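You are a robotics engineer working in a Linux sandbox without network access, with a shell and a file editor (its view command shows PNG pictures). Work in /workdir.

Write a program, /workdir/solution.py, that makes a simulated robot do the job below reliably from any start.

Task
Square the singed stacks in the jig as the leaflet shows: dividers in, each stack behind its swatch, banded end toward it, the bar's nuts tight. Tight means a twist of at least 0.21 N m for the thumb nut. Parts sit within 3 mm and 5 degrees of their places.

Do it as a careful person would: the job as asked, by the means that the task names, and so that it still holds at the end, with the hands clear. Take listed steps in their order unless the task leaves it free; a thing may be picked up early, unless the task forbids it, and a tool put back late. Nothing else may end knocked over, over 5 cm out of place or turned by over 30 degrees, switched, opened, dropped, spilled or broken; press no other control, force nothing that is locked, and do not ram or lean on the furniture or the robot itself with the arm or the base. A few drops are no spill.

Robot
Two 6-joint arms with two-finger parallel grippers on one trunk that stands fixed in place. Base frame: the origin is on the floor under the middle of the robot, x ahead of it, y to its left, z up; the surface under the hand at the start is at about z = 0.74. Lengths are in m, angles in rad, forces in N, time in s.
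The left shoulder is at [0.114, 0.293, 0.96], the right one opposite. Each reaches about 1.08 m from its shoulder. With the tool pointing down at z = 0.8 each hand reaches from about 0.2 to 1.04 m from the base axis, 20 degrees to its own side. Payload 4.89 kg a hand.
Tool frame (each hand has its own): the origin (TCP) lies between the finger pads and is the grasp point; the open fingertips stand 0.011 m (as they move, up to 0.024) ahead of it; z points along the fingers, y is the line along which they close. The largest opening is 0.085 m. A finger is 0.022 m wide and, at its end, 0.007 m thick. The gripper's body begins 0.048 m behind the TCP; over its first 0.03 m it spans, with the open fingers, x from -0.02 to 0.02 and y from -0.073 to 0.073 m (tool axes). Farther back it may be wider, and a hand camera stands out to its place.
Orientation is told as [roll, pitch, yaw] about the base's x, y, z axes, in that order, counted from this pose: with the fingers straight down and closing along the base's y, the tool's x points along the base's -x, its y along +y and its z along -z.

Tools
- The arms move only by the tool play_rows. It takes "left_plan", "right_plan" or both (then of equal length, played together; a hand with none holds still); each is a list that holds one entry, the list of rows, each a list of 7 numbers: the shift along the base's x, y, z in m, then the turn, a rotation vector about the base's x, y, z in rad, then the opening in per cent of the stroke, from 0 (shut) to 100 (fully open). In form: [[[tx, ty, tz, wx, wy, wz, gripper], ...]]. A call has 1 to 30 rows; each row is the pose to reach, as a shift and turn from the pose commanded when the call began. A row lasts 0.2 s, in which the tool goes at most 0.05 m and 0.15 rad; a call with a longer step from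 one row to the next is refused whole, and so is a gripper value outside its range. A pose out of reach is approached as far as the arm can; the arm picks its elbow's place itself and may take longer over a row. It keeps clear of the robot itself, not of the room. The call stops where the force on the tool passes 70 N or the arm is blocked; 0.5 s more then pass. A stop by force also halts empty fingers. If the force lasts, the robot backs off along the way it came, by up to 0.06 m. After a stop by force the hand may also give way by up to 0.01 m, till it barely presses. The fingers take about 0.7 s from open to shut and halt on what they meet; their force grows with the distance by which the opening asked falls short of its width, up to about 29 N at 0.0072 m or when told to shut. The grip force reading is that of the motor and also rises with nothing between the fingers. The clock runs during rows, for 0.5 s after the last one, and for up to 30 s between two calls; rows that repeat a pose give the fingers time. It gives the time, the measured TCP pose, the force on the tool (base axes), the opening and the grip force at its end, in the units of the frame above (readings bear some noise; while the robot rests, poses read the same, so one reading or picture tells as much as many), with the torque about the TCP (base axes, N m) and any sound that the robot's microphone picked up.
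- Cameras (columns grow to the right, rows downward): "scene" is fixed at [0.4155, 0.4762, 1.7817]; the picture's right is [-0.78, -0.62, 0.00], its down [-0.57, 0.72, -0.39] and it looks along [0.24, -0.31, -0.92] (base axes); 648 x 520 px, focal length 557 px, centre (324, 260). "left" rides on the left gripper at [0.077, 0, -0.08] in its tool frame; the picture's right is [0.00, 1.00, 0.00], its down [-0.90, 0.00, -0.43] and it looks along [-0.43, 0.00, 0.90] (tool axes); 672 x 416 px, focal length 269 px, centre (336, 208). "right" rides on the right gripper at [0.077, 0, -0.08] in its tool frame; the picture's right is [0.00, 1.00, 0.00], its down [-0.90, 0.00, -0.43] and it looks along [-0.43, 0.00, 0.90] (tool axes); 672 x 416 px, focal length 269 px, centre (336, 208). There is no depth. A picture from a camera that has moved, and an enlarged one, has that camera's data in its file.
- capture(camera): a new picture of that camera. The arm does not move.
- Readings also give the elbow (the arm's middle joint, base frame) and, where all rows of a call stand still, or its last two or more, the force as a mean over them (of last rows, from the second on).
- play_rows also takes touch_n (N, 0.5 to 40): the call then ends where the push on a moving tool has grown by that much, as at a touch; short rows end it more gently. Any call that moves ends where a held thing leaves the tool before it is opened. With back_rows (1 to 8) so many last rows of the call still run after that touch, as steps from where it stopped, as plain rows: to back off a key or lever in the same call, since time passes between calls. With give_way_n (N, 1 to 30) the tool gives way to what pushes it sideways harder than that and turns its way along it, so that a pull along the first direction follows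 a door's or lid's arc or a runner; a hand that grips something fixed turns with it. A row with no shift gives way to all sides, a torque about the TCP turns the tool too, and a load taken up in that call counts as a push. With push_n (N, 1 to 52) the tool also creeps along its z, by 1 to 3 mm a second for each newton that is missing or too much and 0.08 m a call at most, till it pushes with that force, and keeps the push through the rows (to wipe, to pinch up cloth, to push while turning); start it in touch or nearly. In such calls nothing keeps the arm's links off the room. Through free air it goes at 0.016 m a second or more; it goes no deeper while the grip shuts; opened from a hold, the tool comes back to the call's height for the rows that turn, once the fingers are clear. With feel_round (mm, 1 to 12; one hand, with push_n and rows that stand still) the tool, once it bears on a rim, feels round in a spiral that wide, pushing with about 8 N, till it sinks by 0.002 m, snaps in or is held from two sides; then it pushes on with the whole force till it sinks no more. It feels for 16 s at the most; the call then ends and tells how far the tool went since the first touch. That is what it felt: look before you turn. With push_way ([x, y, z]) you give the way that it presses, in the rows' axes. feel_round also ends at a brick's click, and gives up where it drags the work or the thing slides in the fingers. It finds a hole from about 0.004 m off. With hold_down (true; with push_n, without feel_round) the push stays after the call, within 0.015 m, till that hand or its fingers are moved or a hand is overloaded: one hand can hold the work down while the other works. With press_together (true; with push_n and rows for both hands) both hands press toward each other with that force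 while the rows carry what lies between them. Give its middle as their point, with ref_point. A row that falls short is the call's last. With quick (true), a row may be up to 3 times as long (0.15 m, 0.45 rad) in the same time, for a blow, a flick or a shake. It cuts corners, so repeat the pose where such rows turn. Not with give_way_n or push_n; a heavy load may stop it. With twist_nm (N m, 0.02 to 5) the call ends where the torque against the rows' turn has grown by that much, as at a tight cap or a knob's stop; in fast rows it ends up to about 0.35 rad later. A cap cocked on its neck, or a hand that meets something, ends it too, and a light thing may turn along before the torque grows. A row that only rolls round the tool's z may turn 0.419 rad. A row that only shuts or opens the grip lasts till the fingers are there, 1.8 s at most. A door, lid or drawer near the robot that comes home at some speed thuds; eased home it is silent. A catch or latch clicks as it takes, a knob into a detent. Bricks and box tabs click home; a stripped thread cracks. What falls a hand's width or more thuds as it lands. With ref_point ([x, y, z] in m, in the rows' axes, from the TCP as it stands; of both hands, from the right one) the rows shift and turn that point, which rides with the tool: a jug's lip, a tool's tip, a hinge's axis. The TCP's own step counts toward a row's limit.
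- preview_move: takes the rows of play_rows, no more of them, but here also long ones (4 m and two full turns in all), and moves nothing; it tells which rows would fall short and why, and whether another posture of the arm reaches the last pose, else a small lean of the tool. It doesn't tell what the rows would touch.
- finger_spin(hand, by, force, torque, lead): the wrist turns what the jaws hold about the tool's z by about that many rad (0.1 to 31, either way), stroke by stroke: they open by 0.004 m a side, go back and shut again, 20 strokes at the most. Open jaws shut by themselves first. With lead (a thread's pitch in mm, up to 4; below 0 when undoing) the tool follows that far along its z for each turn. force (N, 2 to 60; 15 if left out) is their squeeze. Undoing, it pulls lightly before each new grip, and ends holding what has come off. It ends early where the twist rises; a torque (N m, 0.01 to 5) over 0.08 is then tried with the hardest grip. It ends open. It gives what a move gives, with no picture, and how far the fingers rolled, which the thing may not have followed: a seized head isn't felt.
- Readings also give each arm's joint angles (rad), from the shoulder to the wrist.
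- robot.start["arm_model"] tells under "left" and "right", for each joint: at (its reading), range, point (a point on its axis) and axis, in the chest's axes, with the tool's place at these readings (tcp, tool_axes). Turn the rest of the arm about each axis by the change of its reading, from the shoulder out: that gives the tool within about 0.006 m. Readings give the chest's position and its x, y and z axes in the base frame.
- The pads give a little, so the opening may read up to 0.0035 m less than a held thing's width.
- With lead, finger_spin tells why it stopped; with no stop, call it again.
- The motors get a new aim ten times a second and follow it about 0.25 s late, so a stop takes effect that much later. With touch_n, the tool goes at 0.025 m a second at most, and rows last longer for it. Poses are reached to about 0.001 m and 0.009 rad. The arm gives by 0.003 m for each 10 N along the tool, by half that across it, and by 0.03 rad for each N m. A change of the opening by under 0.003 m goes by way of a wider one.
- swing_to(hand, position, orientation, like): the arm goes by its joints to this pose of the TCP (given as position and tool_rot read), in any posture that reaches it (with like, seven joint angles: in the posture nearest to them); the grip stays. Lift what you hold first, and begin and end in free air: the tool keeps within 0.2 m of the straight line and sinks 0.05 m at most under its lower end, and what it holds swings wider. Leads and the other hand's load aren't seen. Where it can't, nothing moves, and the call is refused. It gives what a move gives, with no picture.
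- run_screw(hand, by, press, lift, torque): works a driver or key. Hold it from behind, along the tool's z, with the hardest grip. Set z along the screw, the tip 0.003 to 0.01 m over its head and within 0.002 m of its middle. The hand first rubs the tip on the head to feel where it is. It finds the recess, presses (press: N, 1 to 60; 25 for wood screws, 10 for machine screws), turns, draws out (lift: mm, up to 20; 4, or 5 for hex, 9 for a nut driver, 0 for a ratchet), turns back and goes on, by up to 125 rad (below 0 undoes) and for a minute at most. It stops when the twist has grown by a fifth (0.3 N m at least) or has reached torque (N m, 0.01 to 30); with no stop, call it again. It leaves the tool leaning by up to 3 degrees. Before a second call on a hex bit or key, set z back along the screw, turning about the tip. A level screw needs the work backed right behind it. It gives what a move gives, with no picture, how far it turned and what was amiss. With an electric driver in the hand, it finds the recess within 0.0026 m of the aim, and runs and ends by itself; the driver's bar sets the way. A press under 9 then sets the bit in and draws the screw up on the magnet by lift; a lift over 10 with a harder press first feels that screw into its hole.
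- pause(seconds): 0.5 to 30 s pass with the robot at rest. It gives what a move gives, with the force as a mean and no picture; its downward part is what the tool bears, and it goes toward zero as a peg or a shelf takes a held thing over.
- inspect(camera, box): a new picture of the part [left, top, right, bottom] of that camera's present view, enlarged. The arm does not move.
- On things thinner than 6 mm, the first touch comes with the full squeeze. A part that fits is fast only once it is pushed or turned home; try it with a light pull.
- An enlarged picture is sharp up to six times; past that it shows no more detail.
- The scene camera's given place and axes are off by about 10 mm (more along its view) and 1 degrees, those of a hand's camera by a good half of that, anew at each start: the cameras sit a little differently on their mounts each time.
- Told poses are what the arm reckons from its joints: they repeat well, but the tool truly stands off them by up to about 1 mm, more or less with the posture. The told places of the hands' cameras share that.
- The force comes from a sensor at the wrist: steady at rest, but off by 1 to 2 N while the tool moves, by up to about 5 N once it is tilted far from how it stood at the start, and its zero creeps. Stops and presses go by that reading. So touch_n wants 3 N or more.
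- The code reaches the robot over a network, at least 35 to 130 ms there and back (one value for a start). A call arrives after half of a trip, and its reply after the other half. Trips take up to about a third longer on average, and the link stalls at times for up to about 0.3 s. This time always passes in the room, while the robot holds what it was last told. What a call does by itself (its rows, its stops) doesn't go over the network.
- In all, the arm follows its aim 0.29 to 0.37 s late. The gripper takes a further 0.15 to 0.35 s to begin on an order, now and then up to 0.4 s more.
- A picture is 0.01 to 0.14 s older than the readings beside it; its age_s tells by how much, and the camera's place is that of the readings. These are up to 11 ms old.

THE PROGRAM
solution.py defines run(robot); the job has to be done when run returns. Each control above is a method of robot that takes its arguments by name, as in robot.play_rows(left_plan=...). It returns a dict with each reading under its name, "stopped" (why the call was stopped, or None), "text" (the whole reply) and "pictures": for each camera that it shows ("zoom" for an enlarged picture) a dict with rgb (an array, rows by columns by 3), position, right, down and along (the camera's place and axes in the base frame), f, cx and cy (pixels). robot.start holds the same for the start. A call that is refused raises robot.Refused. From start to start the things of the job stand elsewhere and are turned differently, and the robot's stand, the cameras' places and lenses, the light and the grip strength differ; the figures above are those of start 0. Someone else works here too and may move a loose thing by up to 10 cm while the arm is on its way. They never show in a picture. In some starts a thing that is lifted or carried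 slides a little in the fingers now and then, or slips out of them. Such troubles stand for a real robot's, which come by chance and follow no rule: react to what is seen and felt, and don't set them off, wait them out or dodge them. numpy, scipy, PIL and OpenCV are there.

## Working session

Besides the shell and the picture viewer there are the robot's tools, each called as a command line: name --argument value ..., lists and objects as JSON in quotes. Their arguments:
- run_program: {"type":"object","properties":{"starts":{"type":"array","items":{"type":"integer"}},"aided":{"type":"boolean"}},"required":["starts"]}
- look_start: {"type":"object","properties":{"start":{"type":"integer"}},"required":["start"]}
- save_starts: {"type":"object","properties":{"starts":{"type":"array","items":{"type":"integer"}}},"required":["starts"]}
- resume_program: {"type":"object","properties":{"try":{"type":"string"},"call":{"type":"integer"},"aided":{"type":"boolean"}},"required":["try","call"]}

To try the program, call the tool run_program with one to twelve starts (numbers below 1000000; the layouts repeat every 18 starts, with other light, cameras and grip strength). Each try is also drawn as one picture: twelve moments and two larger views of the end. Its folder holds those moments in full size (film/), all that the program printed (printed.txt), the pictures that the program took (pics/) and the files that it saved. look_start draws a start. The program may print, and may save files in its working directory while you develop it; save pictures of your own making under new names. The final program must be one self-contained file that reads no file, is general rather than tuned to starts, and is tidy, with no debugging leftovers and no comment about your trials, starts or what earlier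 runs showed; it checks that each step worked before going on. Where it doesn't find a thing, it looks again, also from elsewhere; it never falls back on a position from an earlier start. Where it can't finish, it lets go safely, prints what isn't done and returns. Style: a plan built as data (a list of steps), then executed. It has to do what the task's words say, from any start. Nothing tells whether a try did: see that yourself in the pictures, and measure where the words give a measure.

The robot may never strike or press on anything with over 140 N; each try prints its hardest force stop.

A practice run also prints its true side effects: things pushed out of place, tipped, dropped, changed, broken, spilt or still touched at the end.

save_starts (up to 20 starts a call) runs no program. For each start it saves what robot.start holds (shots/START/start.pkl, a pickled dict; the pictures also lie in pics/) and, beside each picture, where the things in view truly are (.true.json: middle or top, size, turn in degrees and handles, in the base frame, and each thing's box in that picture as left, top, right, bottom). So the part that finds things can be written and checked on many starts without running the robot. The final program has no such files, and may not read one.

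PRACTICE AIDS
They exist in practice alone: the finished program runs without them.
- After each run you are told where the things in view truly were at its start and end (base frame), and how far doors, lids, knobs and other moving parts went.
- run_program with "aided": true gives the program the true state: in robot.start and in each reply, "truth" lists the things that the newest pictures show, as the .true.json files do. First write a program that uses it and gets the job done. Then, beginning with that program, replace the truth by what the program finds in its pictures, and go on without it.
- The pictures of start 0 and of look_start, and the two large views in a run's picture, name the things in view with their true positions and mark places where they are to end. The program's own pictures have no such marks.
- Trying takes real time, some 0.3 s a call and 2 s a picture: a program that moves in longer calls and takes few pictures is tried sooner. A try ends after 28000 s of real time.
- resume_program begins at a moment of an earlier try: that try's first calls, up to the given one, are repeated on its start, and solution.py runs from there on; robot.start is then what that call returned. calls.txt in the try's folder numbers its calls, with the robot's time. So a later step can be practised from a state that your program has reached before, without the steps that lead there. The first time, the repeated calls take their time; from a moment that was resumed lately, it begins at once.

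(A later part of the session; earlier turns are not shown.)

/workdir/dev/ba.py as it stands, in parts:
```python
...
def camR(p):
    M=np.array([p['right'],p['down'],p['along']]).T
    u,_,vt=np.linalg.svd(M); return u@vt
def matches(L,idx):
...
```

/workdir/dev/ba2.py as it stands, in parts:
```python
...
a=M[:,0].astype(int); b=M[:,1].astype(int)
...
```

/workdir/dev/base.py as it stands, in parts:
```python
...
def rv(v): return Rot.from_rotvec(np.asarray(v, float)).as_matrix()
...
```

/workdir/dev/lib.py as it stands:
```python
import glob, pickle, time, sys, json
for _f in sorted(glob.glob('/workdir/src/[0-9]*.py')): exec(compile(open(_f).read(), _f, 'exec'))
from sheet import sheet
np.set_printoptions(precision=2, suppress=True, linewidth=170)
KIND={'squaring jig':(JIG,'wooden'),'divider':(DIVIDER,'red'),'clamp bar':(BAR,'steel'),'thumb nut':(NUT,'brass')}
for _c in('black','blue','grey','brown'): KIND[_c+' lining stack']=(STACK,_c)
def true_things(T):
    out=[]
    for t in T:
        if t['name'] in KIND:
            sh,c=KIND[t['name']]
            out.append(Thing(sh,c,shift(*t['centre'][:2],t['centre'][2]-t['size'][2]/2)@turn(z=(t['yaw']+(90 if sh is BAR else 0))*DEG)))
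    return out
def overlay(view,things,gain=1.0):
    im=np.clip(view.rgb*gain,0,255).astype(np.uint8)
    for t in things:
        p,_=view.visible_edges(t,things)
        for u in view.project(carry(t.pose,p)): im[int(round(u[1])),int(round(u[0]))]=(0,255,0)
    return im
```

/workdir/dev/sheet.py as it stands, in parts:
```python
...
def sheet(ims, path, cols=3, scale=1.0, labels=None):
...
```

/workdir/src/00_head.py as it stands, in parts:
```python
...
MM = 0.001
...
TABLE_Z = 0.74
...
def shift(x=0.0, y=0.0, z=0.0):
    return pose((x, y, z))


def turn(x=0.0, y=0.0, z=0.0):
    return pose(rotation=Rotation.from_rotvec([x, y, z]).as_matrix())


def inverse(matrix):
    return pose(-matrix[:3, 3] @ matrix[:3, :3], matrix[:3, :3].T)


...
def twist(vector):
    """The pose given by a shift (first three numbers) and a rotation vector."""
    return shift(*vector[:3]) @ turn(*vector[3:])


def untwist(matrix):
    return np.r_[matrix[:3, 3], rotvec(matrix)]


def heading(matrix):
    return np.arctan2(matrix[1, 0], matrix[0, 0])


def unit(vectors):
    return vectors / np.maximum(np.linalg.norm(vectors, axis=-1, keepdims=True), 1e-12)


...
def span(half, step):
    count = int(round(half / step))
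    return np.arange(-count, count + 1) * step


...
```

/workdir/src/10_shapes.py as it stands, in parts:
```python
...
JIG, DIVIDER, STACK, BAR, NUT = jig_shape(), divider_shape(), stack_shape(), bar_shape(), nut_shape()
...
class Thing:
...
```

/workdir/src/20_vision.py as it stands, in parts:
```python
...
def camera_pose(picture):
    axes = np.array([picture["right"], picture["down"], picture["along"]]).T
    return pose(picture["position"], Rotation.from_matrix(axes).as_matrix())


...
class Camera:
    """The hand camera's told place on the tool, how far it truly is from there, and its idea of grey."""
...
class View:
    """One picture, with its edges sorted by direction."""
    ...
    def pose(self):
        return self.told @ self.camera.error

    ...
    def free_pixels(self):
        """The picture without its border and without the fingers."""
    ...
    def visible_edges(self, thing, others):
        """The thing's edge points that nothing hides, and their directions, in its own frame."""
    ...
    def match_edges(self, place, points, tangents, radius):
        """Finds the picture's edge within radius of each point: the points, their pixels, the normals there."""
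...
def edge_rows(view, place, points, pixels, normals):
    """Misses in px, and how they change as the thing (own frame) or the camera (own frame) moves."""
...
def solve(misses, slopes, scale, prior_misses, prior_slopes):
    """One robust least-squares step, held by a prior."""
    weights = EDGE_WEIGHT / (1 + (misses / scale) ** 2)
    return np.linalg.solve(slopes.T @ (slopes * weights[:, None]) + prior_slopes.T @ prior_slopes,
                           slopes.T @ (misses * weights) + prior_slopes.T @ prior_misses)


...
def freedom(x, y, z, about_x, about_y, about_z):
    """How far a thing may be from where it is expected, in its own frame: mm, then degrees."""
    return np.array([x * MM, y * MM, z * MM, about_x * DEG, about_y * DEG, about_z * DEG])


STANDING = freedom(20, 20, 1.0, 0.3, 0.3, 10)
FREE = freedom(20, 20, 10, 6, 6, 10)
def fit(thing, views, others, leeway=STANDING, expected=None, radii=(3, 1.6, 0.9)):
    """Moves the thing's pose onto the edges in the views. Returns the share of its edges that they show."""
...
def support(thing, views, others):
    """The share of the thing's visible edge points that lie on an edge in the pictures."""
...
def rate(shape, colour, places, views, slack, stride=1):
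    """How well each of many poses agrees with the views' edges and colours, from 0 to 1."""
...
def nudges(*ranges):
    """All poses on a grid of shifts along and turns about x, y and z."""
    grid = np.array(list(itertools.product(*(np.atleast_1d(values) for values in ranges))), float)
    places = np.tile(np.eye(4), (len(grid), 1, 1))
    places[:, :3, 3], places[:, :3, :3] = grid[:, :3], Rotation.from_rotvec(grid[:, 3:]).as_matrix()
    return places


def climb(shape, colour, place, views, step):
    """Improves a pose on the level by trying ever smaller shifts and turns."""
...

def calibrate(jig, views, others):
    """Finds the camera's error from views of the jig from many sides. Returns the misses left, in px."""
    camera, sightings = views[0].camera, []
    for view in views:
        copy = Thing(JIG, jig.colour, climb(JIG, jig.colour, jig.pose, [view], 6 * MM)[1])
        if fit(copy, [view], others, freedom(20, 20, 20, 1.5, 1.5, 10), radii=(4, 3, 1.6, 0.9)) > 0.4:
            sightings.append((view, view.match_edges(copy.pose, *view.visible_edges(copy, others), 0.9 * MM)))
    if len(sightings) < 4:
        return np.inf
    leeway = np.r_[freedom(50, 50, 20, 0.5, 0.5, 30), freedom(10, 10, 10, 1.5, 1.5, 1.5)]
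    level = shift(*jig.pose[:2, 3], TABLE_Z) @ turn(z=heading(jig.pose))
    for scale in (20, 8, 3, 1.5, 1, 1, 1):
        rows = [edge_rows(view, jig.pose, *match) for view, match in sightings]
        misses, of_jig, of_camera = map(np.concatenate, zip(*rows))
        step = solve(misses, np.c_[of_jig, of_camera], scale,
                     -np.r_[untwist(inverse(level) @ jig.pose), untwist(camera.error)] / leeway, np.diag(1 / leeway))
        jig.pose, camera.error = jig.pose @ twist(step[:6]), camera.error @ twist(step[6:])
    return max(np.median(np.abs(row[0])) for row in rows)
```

View /workdir/start0/pics/000_scene.png

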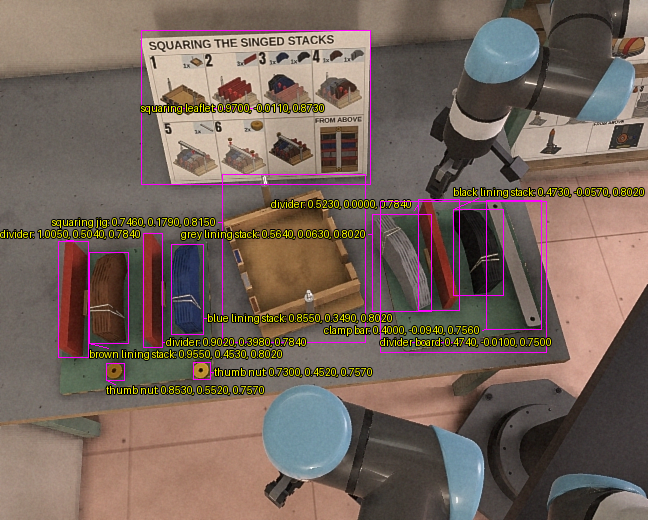

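```bash
cd /workdir/dev && cat sheet.py && time python3 t1.py; cat > t2.py <<'E'
from lib import *
for s in (0,4,7,8,10,14,15,16):
    D=pickle.load(open(f'../runs/008_start{s}/log.pkl','rb')); L=D['log']
    print(s, L[0]['pic']['f'], L[0]['pic']['cx'], L[0]['pic']['cy'], L[5]['pic']['f'], L[5]['pic']['cx'], L[5]['pic']['cy'], L[5]['pic']['rgb'].shape)
    m=[inverse(l['tool'])@camera_pose(l['pic']) for l in L]
    print(np.array([untwist(x)*1000 for x in m[:3]]))
E
python3 t2.py
```

```text
import numpy as np, cv2
def sheet(ims, path, cols=3, scale=1.0, labels=None):
    h=max(i.shape[0] for i in ims); w=max(i.shape[1] for i in ims)
    rows=(len(ims)+cols-1)//cols
    S=np.zeros((rows*h,cols*w,3),np.uint8)
    for k,i in enumerate(ims):
        i=np.ascontiguousarray(i).copy()
        if i.ndim==2: i=cv2.cvtColor(i,cv2.COLOR_GRAY2RGB)
        if labels is not None: cv2.putText(i,str(labels[k]),(5,20),0,0.6,(255,255,0),2)
        S[(k//cols)*h:(k//cols)*h+i.shape[0],(k%cols)*w:(k%cols)*w+i.shape[1]]=i
    if scale!=1: S=cv2.resize(S,None,fx=scale,fy=scale,interpolation=cv2.INTER_AREA if scale<1 else cv2.INTER_CUBIC)
    cv2.imwrite(path,S[...,::-1])
0 mount [ 76.67   0.08 -80.05] err [  5.6   -7.35   1.35 -29.59  -8.   -12.77] res 3.50 jig [ -1.14   0.31   0.47 -12.44   6.68   9.84] grey [113. 105.  97.] t 1.1 0.8 grain 0.0035
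    wooden 0.52 3.8| black 0.56 6.9| blue 0.62 4.7| grey 0.51 5.0| brown 0.76 5.9| red 0.92 3.8| red 0.67 4.2| red 0.53 5.1| steel 0.59 6.7| brass 0.89 5.2| brass 0.75 5.4|
4 mount [ 76.32   0.24 -76.59] err [0. 0. 0. 0. 0. 0.] res inf jig [0. 0. 0. 0. 0. 0.] grey [117. 118. 121.] t 1.2 0.8 grain 0.0050
    wooden 0.42 7.3| black 0.47 7.0| blue 0.30 7.3| grey 0.31 7.7| brown 0.40 9.8| red 0.29 3.9| red 0.36 3.8| red 0.43 5.9| steel 0.59 6.6| brass 0.49 4.4| brass 0.35 6.1|
7 mount [ 77.2   -0.13 -80.02] err [-3.43  2.97 -0.95  3.86  1.96  7.66] res 0.28 jig [-0.18  0.14  1.71 -0.99  1.77 -3.05] grey [87. 88. 91.] t 1.0 0.8 grain 0.0078
    wooden 0.75 0.3| black 0.88 0.5| blue 0.83 0.4| grey 0.79 0.5| brown 0.78 0.6| red 0.92 0.6| red 0.90 0.9| red 0.92 0.8| steel 0.99 0.8| brass 0.97 0.6| brass 0.99 0.6|
8 mount [ 77.11  -0.26 -80.04] err [-4.24 -1.53 -2.39 -2.33 -4.88  6.31] res 0.41 jig [1.37 0.54 1.63 0.25 0.08 0.65] grey [113. 112. 108.] t 1.1 0.8 grain 0.0040
    wooden 0.76 0.6| black 0.84 2.1| blue 0.83 1.2| grey 0.81 0.8| brown 0.79 0.9| red 0.94 0.5| red 0.89 0.6| red 0.87 1.9| steel 0.98 1.4| brass 0.90 0.8| brass 0.93 1.5|
10 mount [ 77.93   0.38 -79.7 ] err [ 2.43  8.51  1.62 -4.78 -6.05 14.45] res 1.07 jig [-0.54 -0.79  0.41 -0.69 -2.27 -5.52] grey [119. 111. 103.] t 1.1 0.9 grain 0.0035
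    wooden 0.76 0.6| black 0.85 2.1| blue 0.83 1.3| grey 0.81 2.4| brown 0.82 2.0| red 0.91 1.9| red 0.93 1.7| red 0.85 2.3| steel 1.00 2.6| brass 1.00 1.2| brass 0.97 1.5|
14 mount [ 75.05   0.36 -75.47] err [0. 0. 0. 0. 0. 0.] res inf jig [0. 0. 0. 0. 0. 0.] grey [111. 106.  98.] t 1.1 0.7 grain 0.0054
    wooden 0.39 3.2| black 0.44 7.0| blue 0.35 7.3| grey 0.36 9.6| brown 0.45 5.3| red 0.39 7.9| red 0.37 9.7| red 0.40 5.4| steel 0.58 4.5| brass 0.15 4.0| brass 0.13 6.0|
15 mount [ 77.04  -0.04 -80.  ] err [ 1.09  1.23 -0.91 -7.18 -0.59  1.44] res 0.25 jig [ 0.89 -0.51  0.94 -0.16 -0.15 -3.22] grey [97. 95. 86.] t 1.1 0.8 grain 0.0050
    wooden 0.82 0.3| black 0.87 1.9| blue 0.85 1.3| grey 0.83 0.7| brown 0.85 1.3| red 0.93 1.9| red 0.94 1.9| red 0.93 1.6| steel 0.99 1.4| brass 1.00 1.3| brass 0.99 1.1|
16 mount [ 77.09   0.43 -79.99] err [-1.87  5.27  6.66  1.89  3.31 -2.88] res 1.50 jig [-1.13 -0.93  0.83 -2.54  1.83 -0.99] grey [132. 133. 135.] t 1.1 0.9 grain 0.0038
    wooden 0.74 0.5| black 0.84 1.6| blue 0.82 1.6| grey 0.82 1.6| brown 0.83 1.0| red 0.89 2.0| red 0.92 1.7| red 0.91 1.5| steel 1.00 2.2| brass 0.83 1.1| brass 0.92 0.8|
wooden 1639 [-0.01  0.2   0.24  0.26  0.3 ] [-0.01  0.27  0.34  0.4   0.42] [-0.41 -0.05  0.14  0.3   0.37]
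black 271 [-0.2  -0.05  0.01  0.06  0.08] [-0.11 -0.08 -0.04  0.02  0.11] [-1.81 -1.37 -1.16 -0.85 -0.19]
blue 358 [-0.35 -0.31 -0.26 -0.18  0.84] [-0.57 -0.54 -0.5  -0.24  0.14] [-1.07 -0.79 -0.66 -0.44  0.01]
grey 360 [-0.22 -0.    0.02  0.07  0.83] [-0.07 -0.06 -0.03 -0.01  0.19] [-1.03 -0.17 -0.    0.13  0.21]
brown 270 [-0.19  0.15  0.4   0.45  0.9 ] [0.07 0.17 0.31 0.36 0.4 ] [-0.95 -0.8  -0.67 -0.48 -0.25]
red 808 [-0.22  0.1   0.89  0.95  0.99] [-0.03  0.07  0.14  0.2   0.38] [-1.65 -0.52 -0.37 -0.24  0.01]
steel 147 [0.01 0.02 0.05 0.08 0.11] [-0.09 -0.07 -0.02  0.01  0.02] [-0.84  0.16  0.27  0.46  0.58]
brass 306 [-0.21 -0.04  0.3   0.34  0.36] [0.11 0.22 1.06 1.14 1.34] [-1.29 -0.43 -0.27 -0.03  0.2 ]
0 269.3 336.0 208.0 376.2 336.7 208.7 (416, 672, 3)
[[  76.57    0.18  -79.97 -350.38 -350.2  1540.63]
 [  76.39    0.09  -79.96 -349.43 -349.67 1541.82]
 [  76.48    0.32  -80.16 -348.1  -351.29 1541.04]]
4 269.3 336.0 208.0 376.2 336.7 208.7 (416, 672, 3)
[[  76.79    0.29  -77.02 -348.72 -349.26 1541.41]
 [  76.28    0.41  -76.33 -348.4  -350.57 1541.41]
 [  76.63    0.34  -76.7  -349.15 -349.62 1540.78]]
7 269.3 336.0 208.0 376.2 336.7 208.7 (416, 672, 3)
[[  77.32   -0.45  -80.32 -348.88 -350.01 1543.37]
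 [  77.59   -0.24  -79.91 -348.74 -349.67 1543.91]
 [  77.25   -0.03  -79.94 -346.93 -350.24 1543.72]]
8 269.3 336.0 208.0 376.2 336.7 208.7 (416, 672, 3)
[[  77.02   -0.7   -80.15 -349.18 -349.52 1541.66]
 [  77.27   -0.52  -79.95 -349.55 -350.59 1541.33]
 [  77.35   -0.59  -80.04 -349.9  -350.45 1541.23]]
10 269.3 336.0 208.0 376.2 336.7 208.7 (416, 672, 3)
[[  78.34    0.72  -79.73 -348.85 -349.7  1542.85]
 [  78.3     0.52  -79.56 -348.09 -349.6  1542.18]
 [  78.17    0.58  -79.38 -348.19 -349.01 1542.52]]
14 269.3 336.0 208.0 376.2 336.7 208.7 (416, 672, 3)
[[  75.54    0.35  -74.97 -349.57 -348.8  1542.55]
 [  74.97    0.53  -75.47 -349.6  -349.65 1543.75]
 [  75.13    0.6   -75.33 -348.97 -349.52 1542.19]]
15 269.3 336.0 208.0 376.2 336.7 208.7 (416, 672, 3)
[[  77.     -0.3   -80.28 -348.49 -349.67 1544.01]
 [  76.81   -0.24  -79.83 -348.   -349.4  1544.06]
 [  77.15   -0.27  -79.82 -347.86 -348.53 1544.41]]
16 269.3 336.0 208.0 376.2 336.7 208.7 (416, 672, 3)
[[  77.3     0.7   -80.32 -349.54 -349.2  1539.21]
 [  77.34    0.66  -79.96 -348.25 -348.71 1539.63]
 [  77.01    0.64  -79.83 -348.73 -349.25 1540.13]]
real	0m27.131s
user	0m25.148s
sys	0m0.900s
```

```bash
cd /workdir/dev && cat ba.py ba2.py; cat > t3.py <<'E'
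from lib import *
ims=[]
for s in (4,14):
    D=pickle.load(open(f'../runs/008_start{s}/log.pkl','rb')); L=D['log']; T=true_things(D['truth'])
    m=[inverse(l['tool'])@camera_pose(l['pic']) for l in L]
    cam=Camera(m[0]@twist(np.mean([untwist(inverse(m[0])@x) for x in m],0)))
    V=[View(l['pic'],cam,l['width']) for l in L]
    for i in (1,4,7):
        im=overlay(V[i],T); fr=V[i].free_pixels(); im[cv2.Canny(np.uint8(fr)*255,50,100)>0]=(255,0,255); ims.append(im)
sheet([ims[i] for i in (0,3,1,4,2,5)],'../tmp/a.png',2)
E
python3 t3.py
```

```text
import pickle, numpy as np, cv2, sys
from base import *
from scipy.optimize import least_squares
from scipy.sparse import lil_matrix
def camR(p):
    M=np.array([p['right'],p['down'],p['along']]).T
    u,_,vt=np.linalg.svd(M); return u@vt
def matches(L,idx):
    sift=cv2.SIFT_create(3000,contrastThreshold=0.01)
    F={}
    for i in idx:
        g=cv2.cvtColor(L[i]['pic']['rgb'],cv2.COLOR_RGB2GRAY)
        k,d=sift.detectAndCompute(g,None); p=L[i]['pic']
        uv=np.array([x.pt for x in k])
        F[i]=(np.c_[(uv[:,0]+0.25-p['cx'])/p['f'],(uv[:,1]+0.25-p['cy'])/p['f'],np.ones(len(uv))],d)
    M=[]
    bf=cv2.BFMatcher()
    for a in idx:
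        for b in idx:
            if b<=a: continue
            pa,pb=L[a]['pic'],L[b]['pic']
            if np.linalg.norm(pa['position']-pb['position'])<0.03: continue
            m=[x for x,y in bf.knnMatch(F[a][1],F[b][1],k=2) if x.distance<0.7*y.distance]
            for x in m:
                ra=camR(pa)@F[a][0][x.queryIdx]; rb=camR(pb)@F[b][0][x.trainIdx]
                ra/=np.linalg.norm(ra); rb/=np.linalg.norm(rb)
                t=np.linalg.lstsq(np.c_[ra,-rb],pb['position']-pa['position'],rcond=None)[0]
                A_=pa['position']+t[0]*ra; B_=pb['position']+t[1]*rb
                if np.linalg.norm(A_-B_)<0.025 and 0.7<A_[2]<1.0 and t.min()>0.12 and ra@rb<0.995:
                    M.append((a,b,*F[a][0][x.queryIdx],*F[b][0][x.trainIdx]))
    return np.array(M)
if __name__=='__main__':
    L=pickle.load(open(sys.argv[1],'rb'))
    idx=[i for i,l in enumerate(L) if l['tag']!='rep' and l['cam']=='left']
    M=matches(L,idx); print(len(M)); np.save('../tmp/M.npy',M)
    P=np.array([l['pic']['position'] for l in L]); Rs=np.array([camR(l['pic']) for l in L])
    a=M[:,0].astype(int); b=M[:,1].astype(int)
    def res(x,full=False):
        R=Rs@rv(x[3:6]); C=P+Rs@x[:3]
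        def ray(i,m):
            m=m.copy(); r2=(m[:,:2]**2).sum(1,keepdims=True)
            if len(x)>6: m[:,:2]*=(1+x[6]+x[7]*r2); m[:,0]+=x[8]; m[:,1]+=x[9]
            r=np.einsum('nij,nj->ni',R[i],m); return r/np.linalg.norm(r,axis=1,keepdims=True)
        ra=ray(a,M[:,2:5]); rb=ray(b,M[:,5:8])
        n=np.cross(ra,rb); n/=np.linalg.norm(n,axis=1,keepdims=True)
        return ((C[b]-C[a])*n).sum(1)*1000
    for n in (6,10):
        x=np.zeros(n)
        for fs in (3,1,0.4):
            s=least_squares(res,x,loss='cauchy',f_scale=fs); x=s.x
        r=res(x); print(np.round(x*1000,2),np.median(np.abs(r)),(np.abs(r)<1).mean())
        print(np.round(np.sqrt(np.diag(np.linalg.inv(s.jac.T@s.jac)))*1000*0.3,2))
        if n==6: np.save(sys.argv[1].replace('log.pkl','he.npy'),x)
from ba import *
L=pickle.load(open(sys.argv[1],'rb')); M=np.load('../tmp/M.npy'); he=np.load(sys.argv[1].replace('log.pkl','he.npy'))
P=np.array([l['pic']['position'] for l in L]); Rs=np.array([camR(l['pic']) for l in L])
a=M[:,0].astype(int); b=M[:,1].astype(int)
grp=np.cumsum([0]+[np.linalg.norm(P[i]-P[i-1])>0.003 for i in range(1,len(P))]); G=grp.max()+1
def poses(x):
    d=x[6:6+6*G].reshape(G,6)[grp]
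    R=Rot.from_rotvec(d[:,3:]).as_matrix()@Rs@rv(x[3:6]); C=P+Rs@x[:3]+d[:,:3]
    return R,C
def res(x,prior=True):
    R,C=poses(x)
    def ray(i,m):
        m=m.copy(); f=np.array([L[k]['pic']['f'] for k in range(len(L))])[i]
        m[:,0]+=x[-2]/f; m[:,1]+=x[-1]/f
        r=np.einsum('nij,nj->ni',R[i],m); return r/np.linalg.norm(r,axis=1,keepdims=True)
    ra=ray(a,M[:,2:5]); rb=ray(b,M[:,5:8])
    t=C[b]-C[a]; t/=np.linalg.norm(t,axis=1,keepdims=True)
    na=np.cross(t,ra); nb=np.cross(t,rb)
    r=(na*rb).sum(1)/np.sqrt((na**2).sum(1)+(nb**2).sum(1))*330
    if not prior: return r
    d=x[6:6+6*G].reshape(G,6)
    return np.r_[r,(d[:,:3]*1000).ravel(),(d[:,3:]*500).ravel()]
x=np.r_[he,np.zeros(6*G+2)]
for fs in (0.6,0.3):
    x=least_squares(res,x,loss='cauchy',f_scale=fs,max_nfev=25).x
r=res(x,False); print(np.round(x[:6]*1000,2),x[-2:],np.median(np.abs(r)),(np.abs(r)<1).mean())
np.set_printoptions(suppress=True,linewidth=150)
print(np.round(x[6:6+6*G].reshape(G,6)*1000,2))
R,C=poses(x)
V=[dict(rgb=l['pic']['rgb'],C=C[i],R=R[i],f=l['pic']['f'],cx=l['pic']['cx']-x[-2],cy=l['pic']['cy']-x[-1],tag=l['tag']) for i,l in enumerate(L)]
pickle.dump(V,open(sys.argv[1].replace('log.pkl','views.pkl'),'wb'))
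```

View /workdir/tmp/a.png

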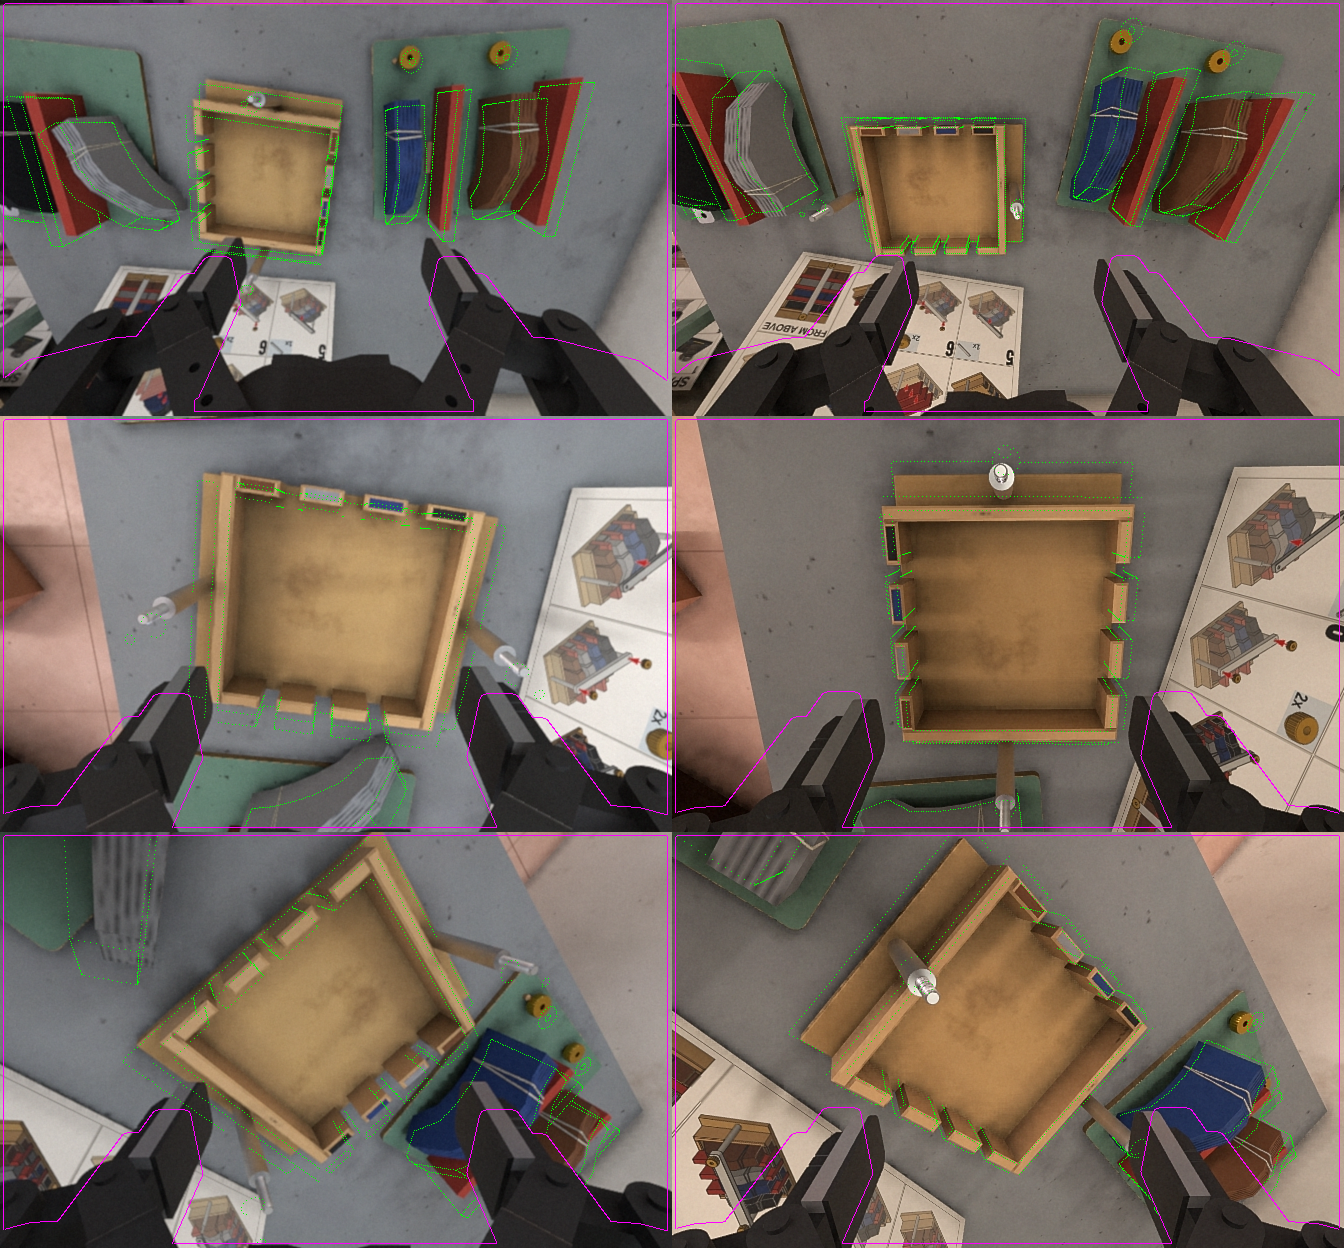

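```bash
cd /workdir/dev && cat > t4.py <<'E'
from ba import *
np.set_printoptions(suppress=True,linewidth=150,precision=1)
for s in (0,4,7,8,10,14,15,16):
    L=pickle.load(open(f'../runs/008_start{s}/log.pkl','rb'))['log']
    for l in L:
        l['pic']['position']=np.array(l['pic']['position'])
    M=matches(L,list(range(10)))
    P=np.array([l['pic']['position'] for l in L]); Rs=np.array([camR(l['pic']) for l in L])
    a=M[:,0].astype(int); b=M[:,1].astype(int)
    def res(x):
        R=Rs@rv(x[3:6]); C=P+Rs@x[:3]
        def ray(i,m):
            m=m.copy(); r2=(m[:,:2]**2).sum(1,keepdims=True)
            if len(x)>6: m[:,:2]*=(1+x[6]+(x[7]*r2 if len(x)>7 else 0))
            if len(x)>8: m[:,0]+=x[8]; m[:,1]+=x[9]
            r=np.einsum('nij,nj->ni',R[i],m); return r/np.linalg.norm(r,axis=1,keepdims=True)
        ra=ray(a,M[:,2:5]); rb=ray(b,M[:,5:8])
        n=np.cross(ra,rb); n/=np.linalg.norm(n,axis=1,keepdims=True)
        return ((C[b]-C[a])*n).sum(1)*1000
    print('start',s,len(M))
    for n in (6,7,10):
        x=np.zeros(n)
        for fs in (5,2,1,0.4):
            S=least_squares(res,x,loss='cauchy',f_scale=fs); x=S.x
        r=res(x); print('  ',x*1000,'%.2f %.2f'%(np.median(np.abs(r)),(np.abs(r)<1).mean()))
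E
python3 t4.py
```

```text
start 0 1303
   [ 2.1 -0.7  7.7 -2.1  7.2 -3.3] 0.44 0.70
   [ 2.1 -0.8  7.3 -2.4  7.2 -3.3 -1. ] 0.45 0.70
   [ 2.1 -0.6  7.4 -3.3  7.3 -3.3 -1.3  0.2  0.  -1.6] 0.44 0.70
start 4 1164
   [  1.8   7.8 -17.1 -12.5  -6.3   1.3] 0.56 0.68
   [  1.8   7.6 -17.6 -12.8  -6.2   1.3  -1.4] 0.56 0.68
   [  2.3   7.8 -17.6 -13.2  -5.8   1.4  -1.3   0.3  -2.2  -0.9] 0.55 0.68
start 7 918
   [-3.6  3.1 -1.4  4.2  2.3  7.6] 0.53 0.65
   [-3.6  3.4 -0.   5.1  2.3  7.6  3.7] 0.52 0.65
   [-3.5  3.5 -0.1  5.4  2.5  7.7  4.  -1.1 -0.6 -0. ] 0.51 0.65
start 8 1700
   [-3.4 -1.3 -2.3 -1.6 -7.2  6.4] 0.44 0.75
   [-3.4 -1.7 -4.5 -2.7 -7.1  6.3 -5.5] 0.44 0.75
   [-3.1 -1.1 -3.7 -4.  -7.2  6.3 -5.6  1.5 -1.1 -3.2] 0.44 0.76
start 10 1829
   [ 2.   8.   0.2 -7.1 -4.3  9.5] 0.32 0.81
   [ 2.   8.1  0.9 -6.7 -4.4  9.5  1.9] 0.33 0.81
   [ 1.7  7.9  0.6 -6.1 -4.7  9.5  1.8 -0.4  1.2  1.2] 0.32 0.82
start 14 1006
   [  1.   -1.2 -18.6   4.7   1.7  12.5] 0.49 0.70
   [  1.   -0.7 -16.8   6.1   1.6  12.6   4.8] 0.47 0.70
   [  0.9  -0.8 -16.7   5.8   1.5  12.7   4.3   0.9   0.3  -0.1] 0.48 0.70
start 15 1372
   [ 1.   1.4 -1.1 -7.  -0.1 -0.1] 0.43 0.74
   [ 1.   1.7  0.4 -6.1 -0.2 -0.   4. ] 0.41 0.74
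   [ 0.8  1.6  0.  -5.6 -0.6 -0.1  3.8 -1.   0.9  0.9] 0.40 0.75
start 16 1668
   [-1.9  5.2  7.1  1.6  3.4 -3.6] 0.40 0.78
   [-1.7  5.7  9.8  3.1  2.9 -3.5  7. ] 0.37 0.77
   [-1.7  5.7  9.5  3.5  2.8 -3.5  7.1 -0.9  0.3  0.7] 0.37 0.77
```

```bash
cd /workdir && python3 - <<'E'
s=open('src/20_vision.py').read()
i=s.index('def calibrate(')
s=s[:i]+'''def sight(thing, view, reach):
    """A copy of the thing, put where it seems to be in one view of a camera that may be off by reach."""
    place, away = thing.pose, unit(thing.middle - view.eye)
    for size in (reach / 5, reach / 15):
        level = nudges(span(5 * size, size), span(5 * size, size), 0, 0, 0, span(16 * size, 8 * size))
        tries = np.concatenate([pose(place[:3, 3] + away * depth) @ level for depth in span(8 * size, 2 * size)])
        tries = tries @ pose(rotation=place[:3, :3])
        place = tries[rate(thing.shape, thing.colour, tries, [view], max(2 * size, 3 * MM)).argmax()]
    copy = Thing(thing.shape, thing.colour, place)
    return copy, fit(copy, [view], [], freedom(20, 20, 20, 1.5, 1.5, 10))


def calibrate(jig, views):
    """Finds the camera's error from views of the jig from many sides. Returns each view's support."""
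    camera = views[0].camera
    leeway = np.r_[freedom(50, 50, 5, 0.3, 0.3, 30), freedom(10, 10, 20, 1.5, 1.5, 1.5)]
    for reach in (25 * MM, 10 * MM, 5 * MM):
        sightings = [(view, *sight(jig, view, reach)) for view in views]
        matches = [(view, view.match_edges(copy.pose, *view.visible_edges(copy, []), 0.9 * MM))
                   for view, copy, share in sightings if share > 0.5]
        if len(matches) < 3:
            break
        level = shift(*jig.pose[:2, 3], TABLE_Z) @ turn(z=heading(jig.pose))
        for scale in (20, 8, 3, 1.5, 1, 1, 1):
            rows = [edge_rows(view, jig.pose, *match) for view, match in matches]
            misses, of_jig, of_camera = map(np.concatenate, zip(*rows))
            step = solve(misses, np.c_[of_jig, of_camera], scale,
                         -np.r_[untwist(inverse(level) @ jig.pose), untwist(camera.error)] / leeway, np.diag(1 / leeway))
            jig.pose, camera.error = jig.pose @ twist(step[:6]), camera.error @ twist(step[6:])
    return np.array([support(jig, [view], []) for view in views])
'''
open('src/20_vision.py','w').write(s)
E
cd dev && cat > t1.py <<'E'
from lib import *
rng=np.random.default_rng(0)
for s in (0,4,7,8,10,14,15,16):
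    D=pickle.load(open(f'../runs/008_start{s}/log.pkl','rb')); L=D['log']; T=true_things(D['truth'])
    m=[inverse(l['tool'])@camera_pose(l['pic']) for l in L]
    cam=Camera(m[0]@twist(np.mean([untwist(inverse(m[0])@x) for x in m],0)))
    t0=time.time(); V=[View(l['pic'],cam,l['width']) for l in L]; t1=time.time()
    px=np.concatenate([v.rgb[40:200:4,::4].reshape(-1,3) for v in V[:4]]); lg=np.log(px+6)
    k=(np.abs(lg[:,0]-lg[:,1])<0.2)&(np.abs(lg[:,2]-lg[:,1])<0.2); cam.grey=np.median(px[k],0)
    jig=[t for t in T if t.shape is JIG][0]; j0=jig.pose.copy()
    jig.pose=jig.pose@shift(*rng.normal(0,0.006,2))@turn(z=rng.normal(0,0.02))
    r=calibrate(jig,V[4:]); t2=time.time()
    print(s,'err',untwist(cam.error)*1e3,'sup',r,'jig',untwist(inverse(j0)@jig.pose)*1e3,'t %.1f %.1f'%(t1-t0,t2-t1))
    o=''
    for t in T:
        p0=t.pose.copy(); _,t.pose=climb(t.shape,t.colour,t.pose,V[:4],2*MM); q=fit(t,V[:4],T,FREE if t.shape is STACK else STANDING)
        o+=f' {t.colour} {q:.2f} {np.linalg.norm(untwist(inverse(p0)@t.pose)[:3])*1e3:.1f}|'
    print('  ',o)
    pickle.dump(dict(mount=cam.mount,error=cam.error,grey=cam.grey,poses=[t.pose for t in T]),open(f'../tmp/cal{s}.pkl','wb'))
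E
python3 t1.py
```

```text
0 err [ 1.47 -0.93  7.53 -3.09  9.11 -5.61] sup [0.82 0.8  0.84 0.75 0.84 0.87] jig [-0.87  0.77  1.44  0.49 -0.29 10.41] t 1.1 4.2
    wooden 0.76 0.3| black 0.85 1.7| blue 0.84 0.6| grey 0.84 1.3| brown 0.80 1.4| red 0.92 1.2| red 0.83 0.8| red 0.88 1.9| steel 0.99 1.3| brass 0.96 1.6| brass 0.94 1.2|
4 err [  1.58   8.03 -17.26 -11.54  -5.19  -3.17] sup [0.76 0.84 0.75 0.77 0.83 0.72] jig [ 1.1  -0.53  0.59  1.03 -0.97 -0.76] t 1.2 4.1
    wooden 0.69 0.7| black 0.80 0.6| blue 0.82 2.2| grey 0.80 4.9| brown 0.75 3.2| red 0.91 3.3| red 0.87 2.2| red 0.84 1.0| steel 0.99 0.3| brass 0.90 2.2| brass 0.84 1.4|
7 err [-3.41  2.96 -0.96  3.83  1.88  7.74] sup [0.8  0.77 0.78 0.74 0.84 0.84] jig [-0.18  0.13  1.71 -1.07  1.73 -3.15] t 1.1 4.0
    wooden 0.75 0.3| black 0.88 0.5| blue 0.83 0.4| grey 0.79 0.5| brown 0.78 0.6| red 0.92 0.6| red 0.90 0.9| red 0.92 0.7| steel 0.99 0.8| brass 0.96 0.6| brass 0.99 0.6|
8 err [-4.24 -1.49 -2.39 -2.23 -4.88  6.09] sup [0.75 0.78 0.77 0.79 0.85 0.75] jig [1.37 0.54 1.64 0.3  0.02 0.83] t 1.0 4.4
    wooden 0.76 0.6| black 0.84 2.1| blue 0.83 1.2| grey 0.81 0.9| brown 0.79 0.9| red 0.94 0.6| red 0.89 0.5| red 0.88 1.9| steel 0.97 1.5| brass 0.90 0.8| brass 0.92 1.6|
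10 err [ 2.52  8.12  0.11 -6.88 -5.87 10.95] sup [0.78 0.83 0.81 0.88 0.89 0.83] jig [-0.46 -0.78  1.65 -1.48 -1.56 -2.32] t 1.1 4.3
    wooden 0.81 0.4| black 0.86 1.1| blue 0.84 0.6| grey 0.83 1.7| brown 0.84 0.8| red 0.91 0.8| red 0.93 1.2| red 0.85 1.5| steel 1.00 0.7| brass 1.00 1.1| brass 1.00 0.9|
14 err [  1.16  -0.56 -18.83   6.79   1.18  12.4 ] sup [0.74 0.88 0.82 0.83 0.88 0.83] jig [ 0.03 -0.5   1.74 -0.57 -0.17 -1.09] t 1.4 4.2
    wooden 0.81 0.4| black 0.81 1.0| blue 0.81 0.8| grey 0.83 1.1| brown 0.83 0.3| red 0.95 0.4| red 0.94 0.8| red 0.87 0.7| steel 1.00 0.6| brass 1.00 1.0| brass 1.00 0.4|
15 err [ 1.1   1.22 -0.91 -7.18 -0.6   1.43] sup [0.74 0.85 0.84 0.86 0.88 0.84] jig [ 0.89 -0.51  0.94 -0.18 -0.15 -3.23] t 1.2 4.1
    wooden 0.82 0.3| black 0.87 1.9| blue 0.85 1.3| grey 0.83 0.7| brown 0.85 1.3| red 0.93 1.9| red 0.94 1.9| red 0.93 1.6| steel 0.99 1.4| brass 1.00 1.3| brass 0.97 1.1|
16 err [-1.92  5.7   6.65  2.89  3.58 -3.96] sup [0.73 0.8  0.77 0.82 0.8  0.77] jig [-1.15 -0.92  0.96 -3.01  0.85  0.1 ] t 1.0 4.1
    wooden 0.74 0.5| black 0.85 1.3| blue 0.82 1.7| grey 0.83 1.5| brown 0.84 1.2| red 0.89 1.9| red 0.91 1.9| red 0.92 1.5| steel 1.00 2.0| brass 0.83 1.1| brass 0.88 0.8|
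```

```bash
cd /workdir && python3 - <<'E'
import json,pickle,numpy as np
for s in range(18):
    T=json.load(open(__import__('glob').glob(f'shots/{s}/pics/*scene.true.json')[0]))
    T=T if isinstance(T,list) else T.get('things',T)
    st=pickle.load(open(f'shots/{s}/start.pkl','rb')); p=st['pictures']['scene']
    l=[t for t in T if t['name']=='squaring leaflet'][0]; j=[t for t in T if t['name']=='squaring jig'][0]
    print(s,l['centre'],l['size'],l['yaw'],'| jig',j['centre'],j['yaw'],'| cam',np.round(p['position'],2),round(p['f']), np.round(st['left_position'],2), np.round(st['right_position'],2))
print(sorted(set(t['name'] for t in T)))
E
cd dev && python3 - <<'E'
from lib import *
sheet([pickle.load(open(f'../shots/{s}/start.pkl','rb'))['pictures']['scene']['rgb'] for s in (1,2,4,5,8,10,13,14,17)],'../tmp/a.png',3,0.8)
E
```

```text
0 [0.97, -0.011, 0.873] [0.42, 0.193, 0.265] -139.0 | jig [0.746, 0.179, 0.815] 149.0 | cam [0.42 0.48 1.78] 557 [0.47 0.45 1.  ] [ 0.56 -0.03  0.99]
1 [0.955, -0.061, 0.873] [0.42, 0.193, 0.265] -133.0 | jig [0.796, 0.12, 0.815] -135.0 | cam [0.77 0.91 1.51] 546 [0.53 0.37 1.  ] [ 0.58 -0.12  1.01]
2 [0.91, -0.085, 0.873] [0.42, 0.193, 0.265] -150.0 | jig [0.761, 0.156, 0.815] -135.0 | cam [0.89 0.76 1.67] 483 [0.48 0.37 1.1 ] [ 0.56 -0.01  1.05]
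3 [0.92, -0.069, 0.873] [0.42, 0.193, 0.265] -127.0 | jig [0.761, 0.156, 0.815] -135.0 | cam [0.77 0.92 1.59] 565 [0.47 0.52 1.06] [0.56 0.02 1.06]
4 [0.881, -0.091, 0.873] [0.42, 0.193, 0.265] -141.0 | jig [0.75, 0.194, 0.815] 127.0 | cam [0.79 0.78 1.69] 498 [0.53 0.53 1.1 ] [ 0.56 -0.04  1.02]Traceback (most recent call last):
  File "<stdin>", line 6, in <module>
IndexError: list index out of range
```

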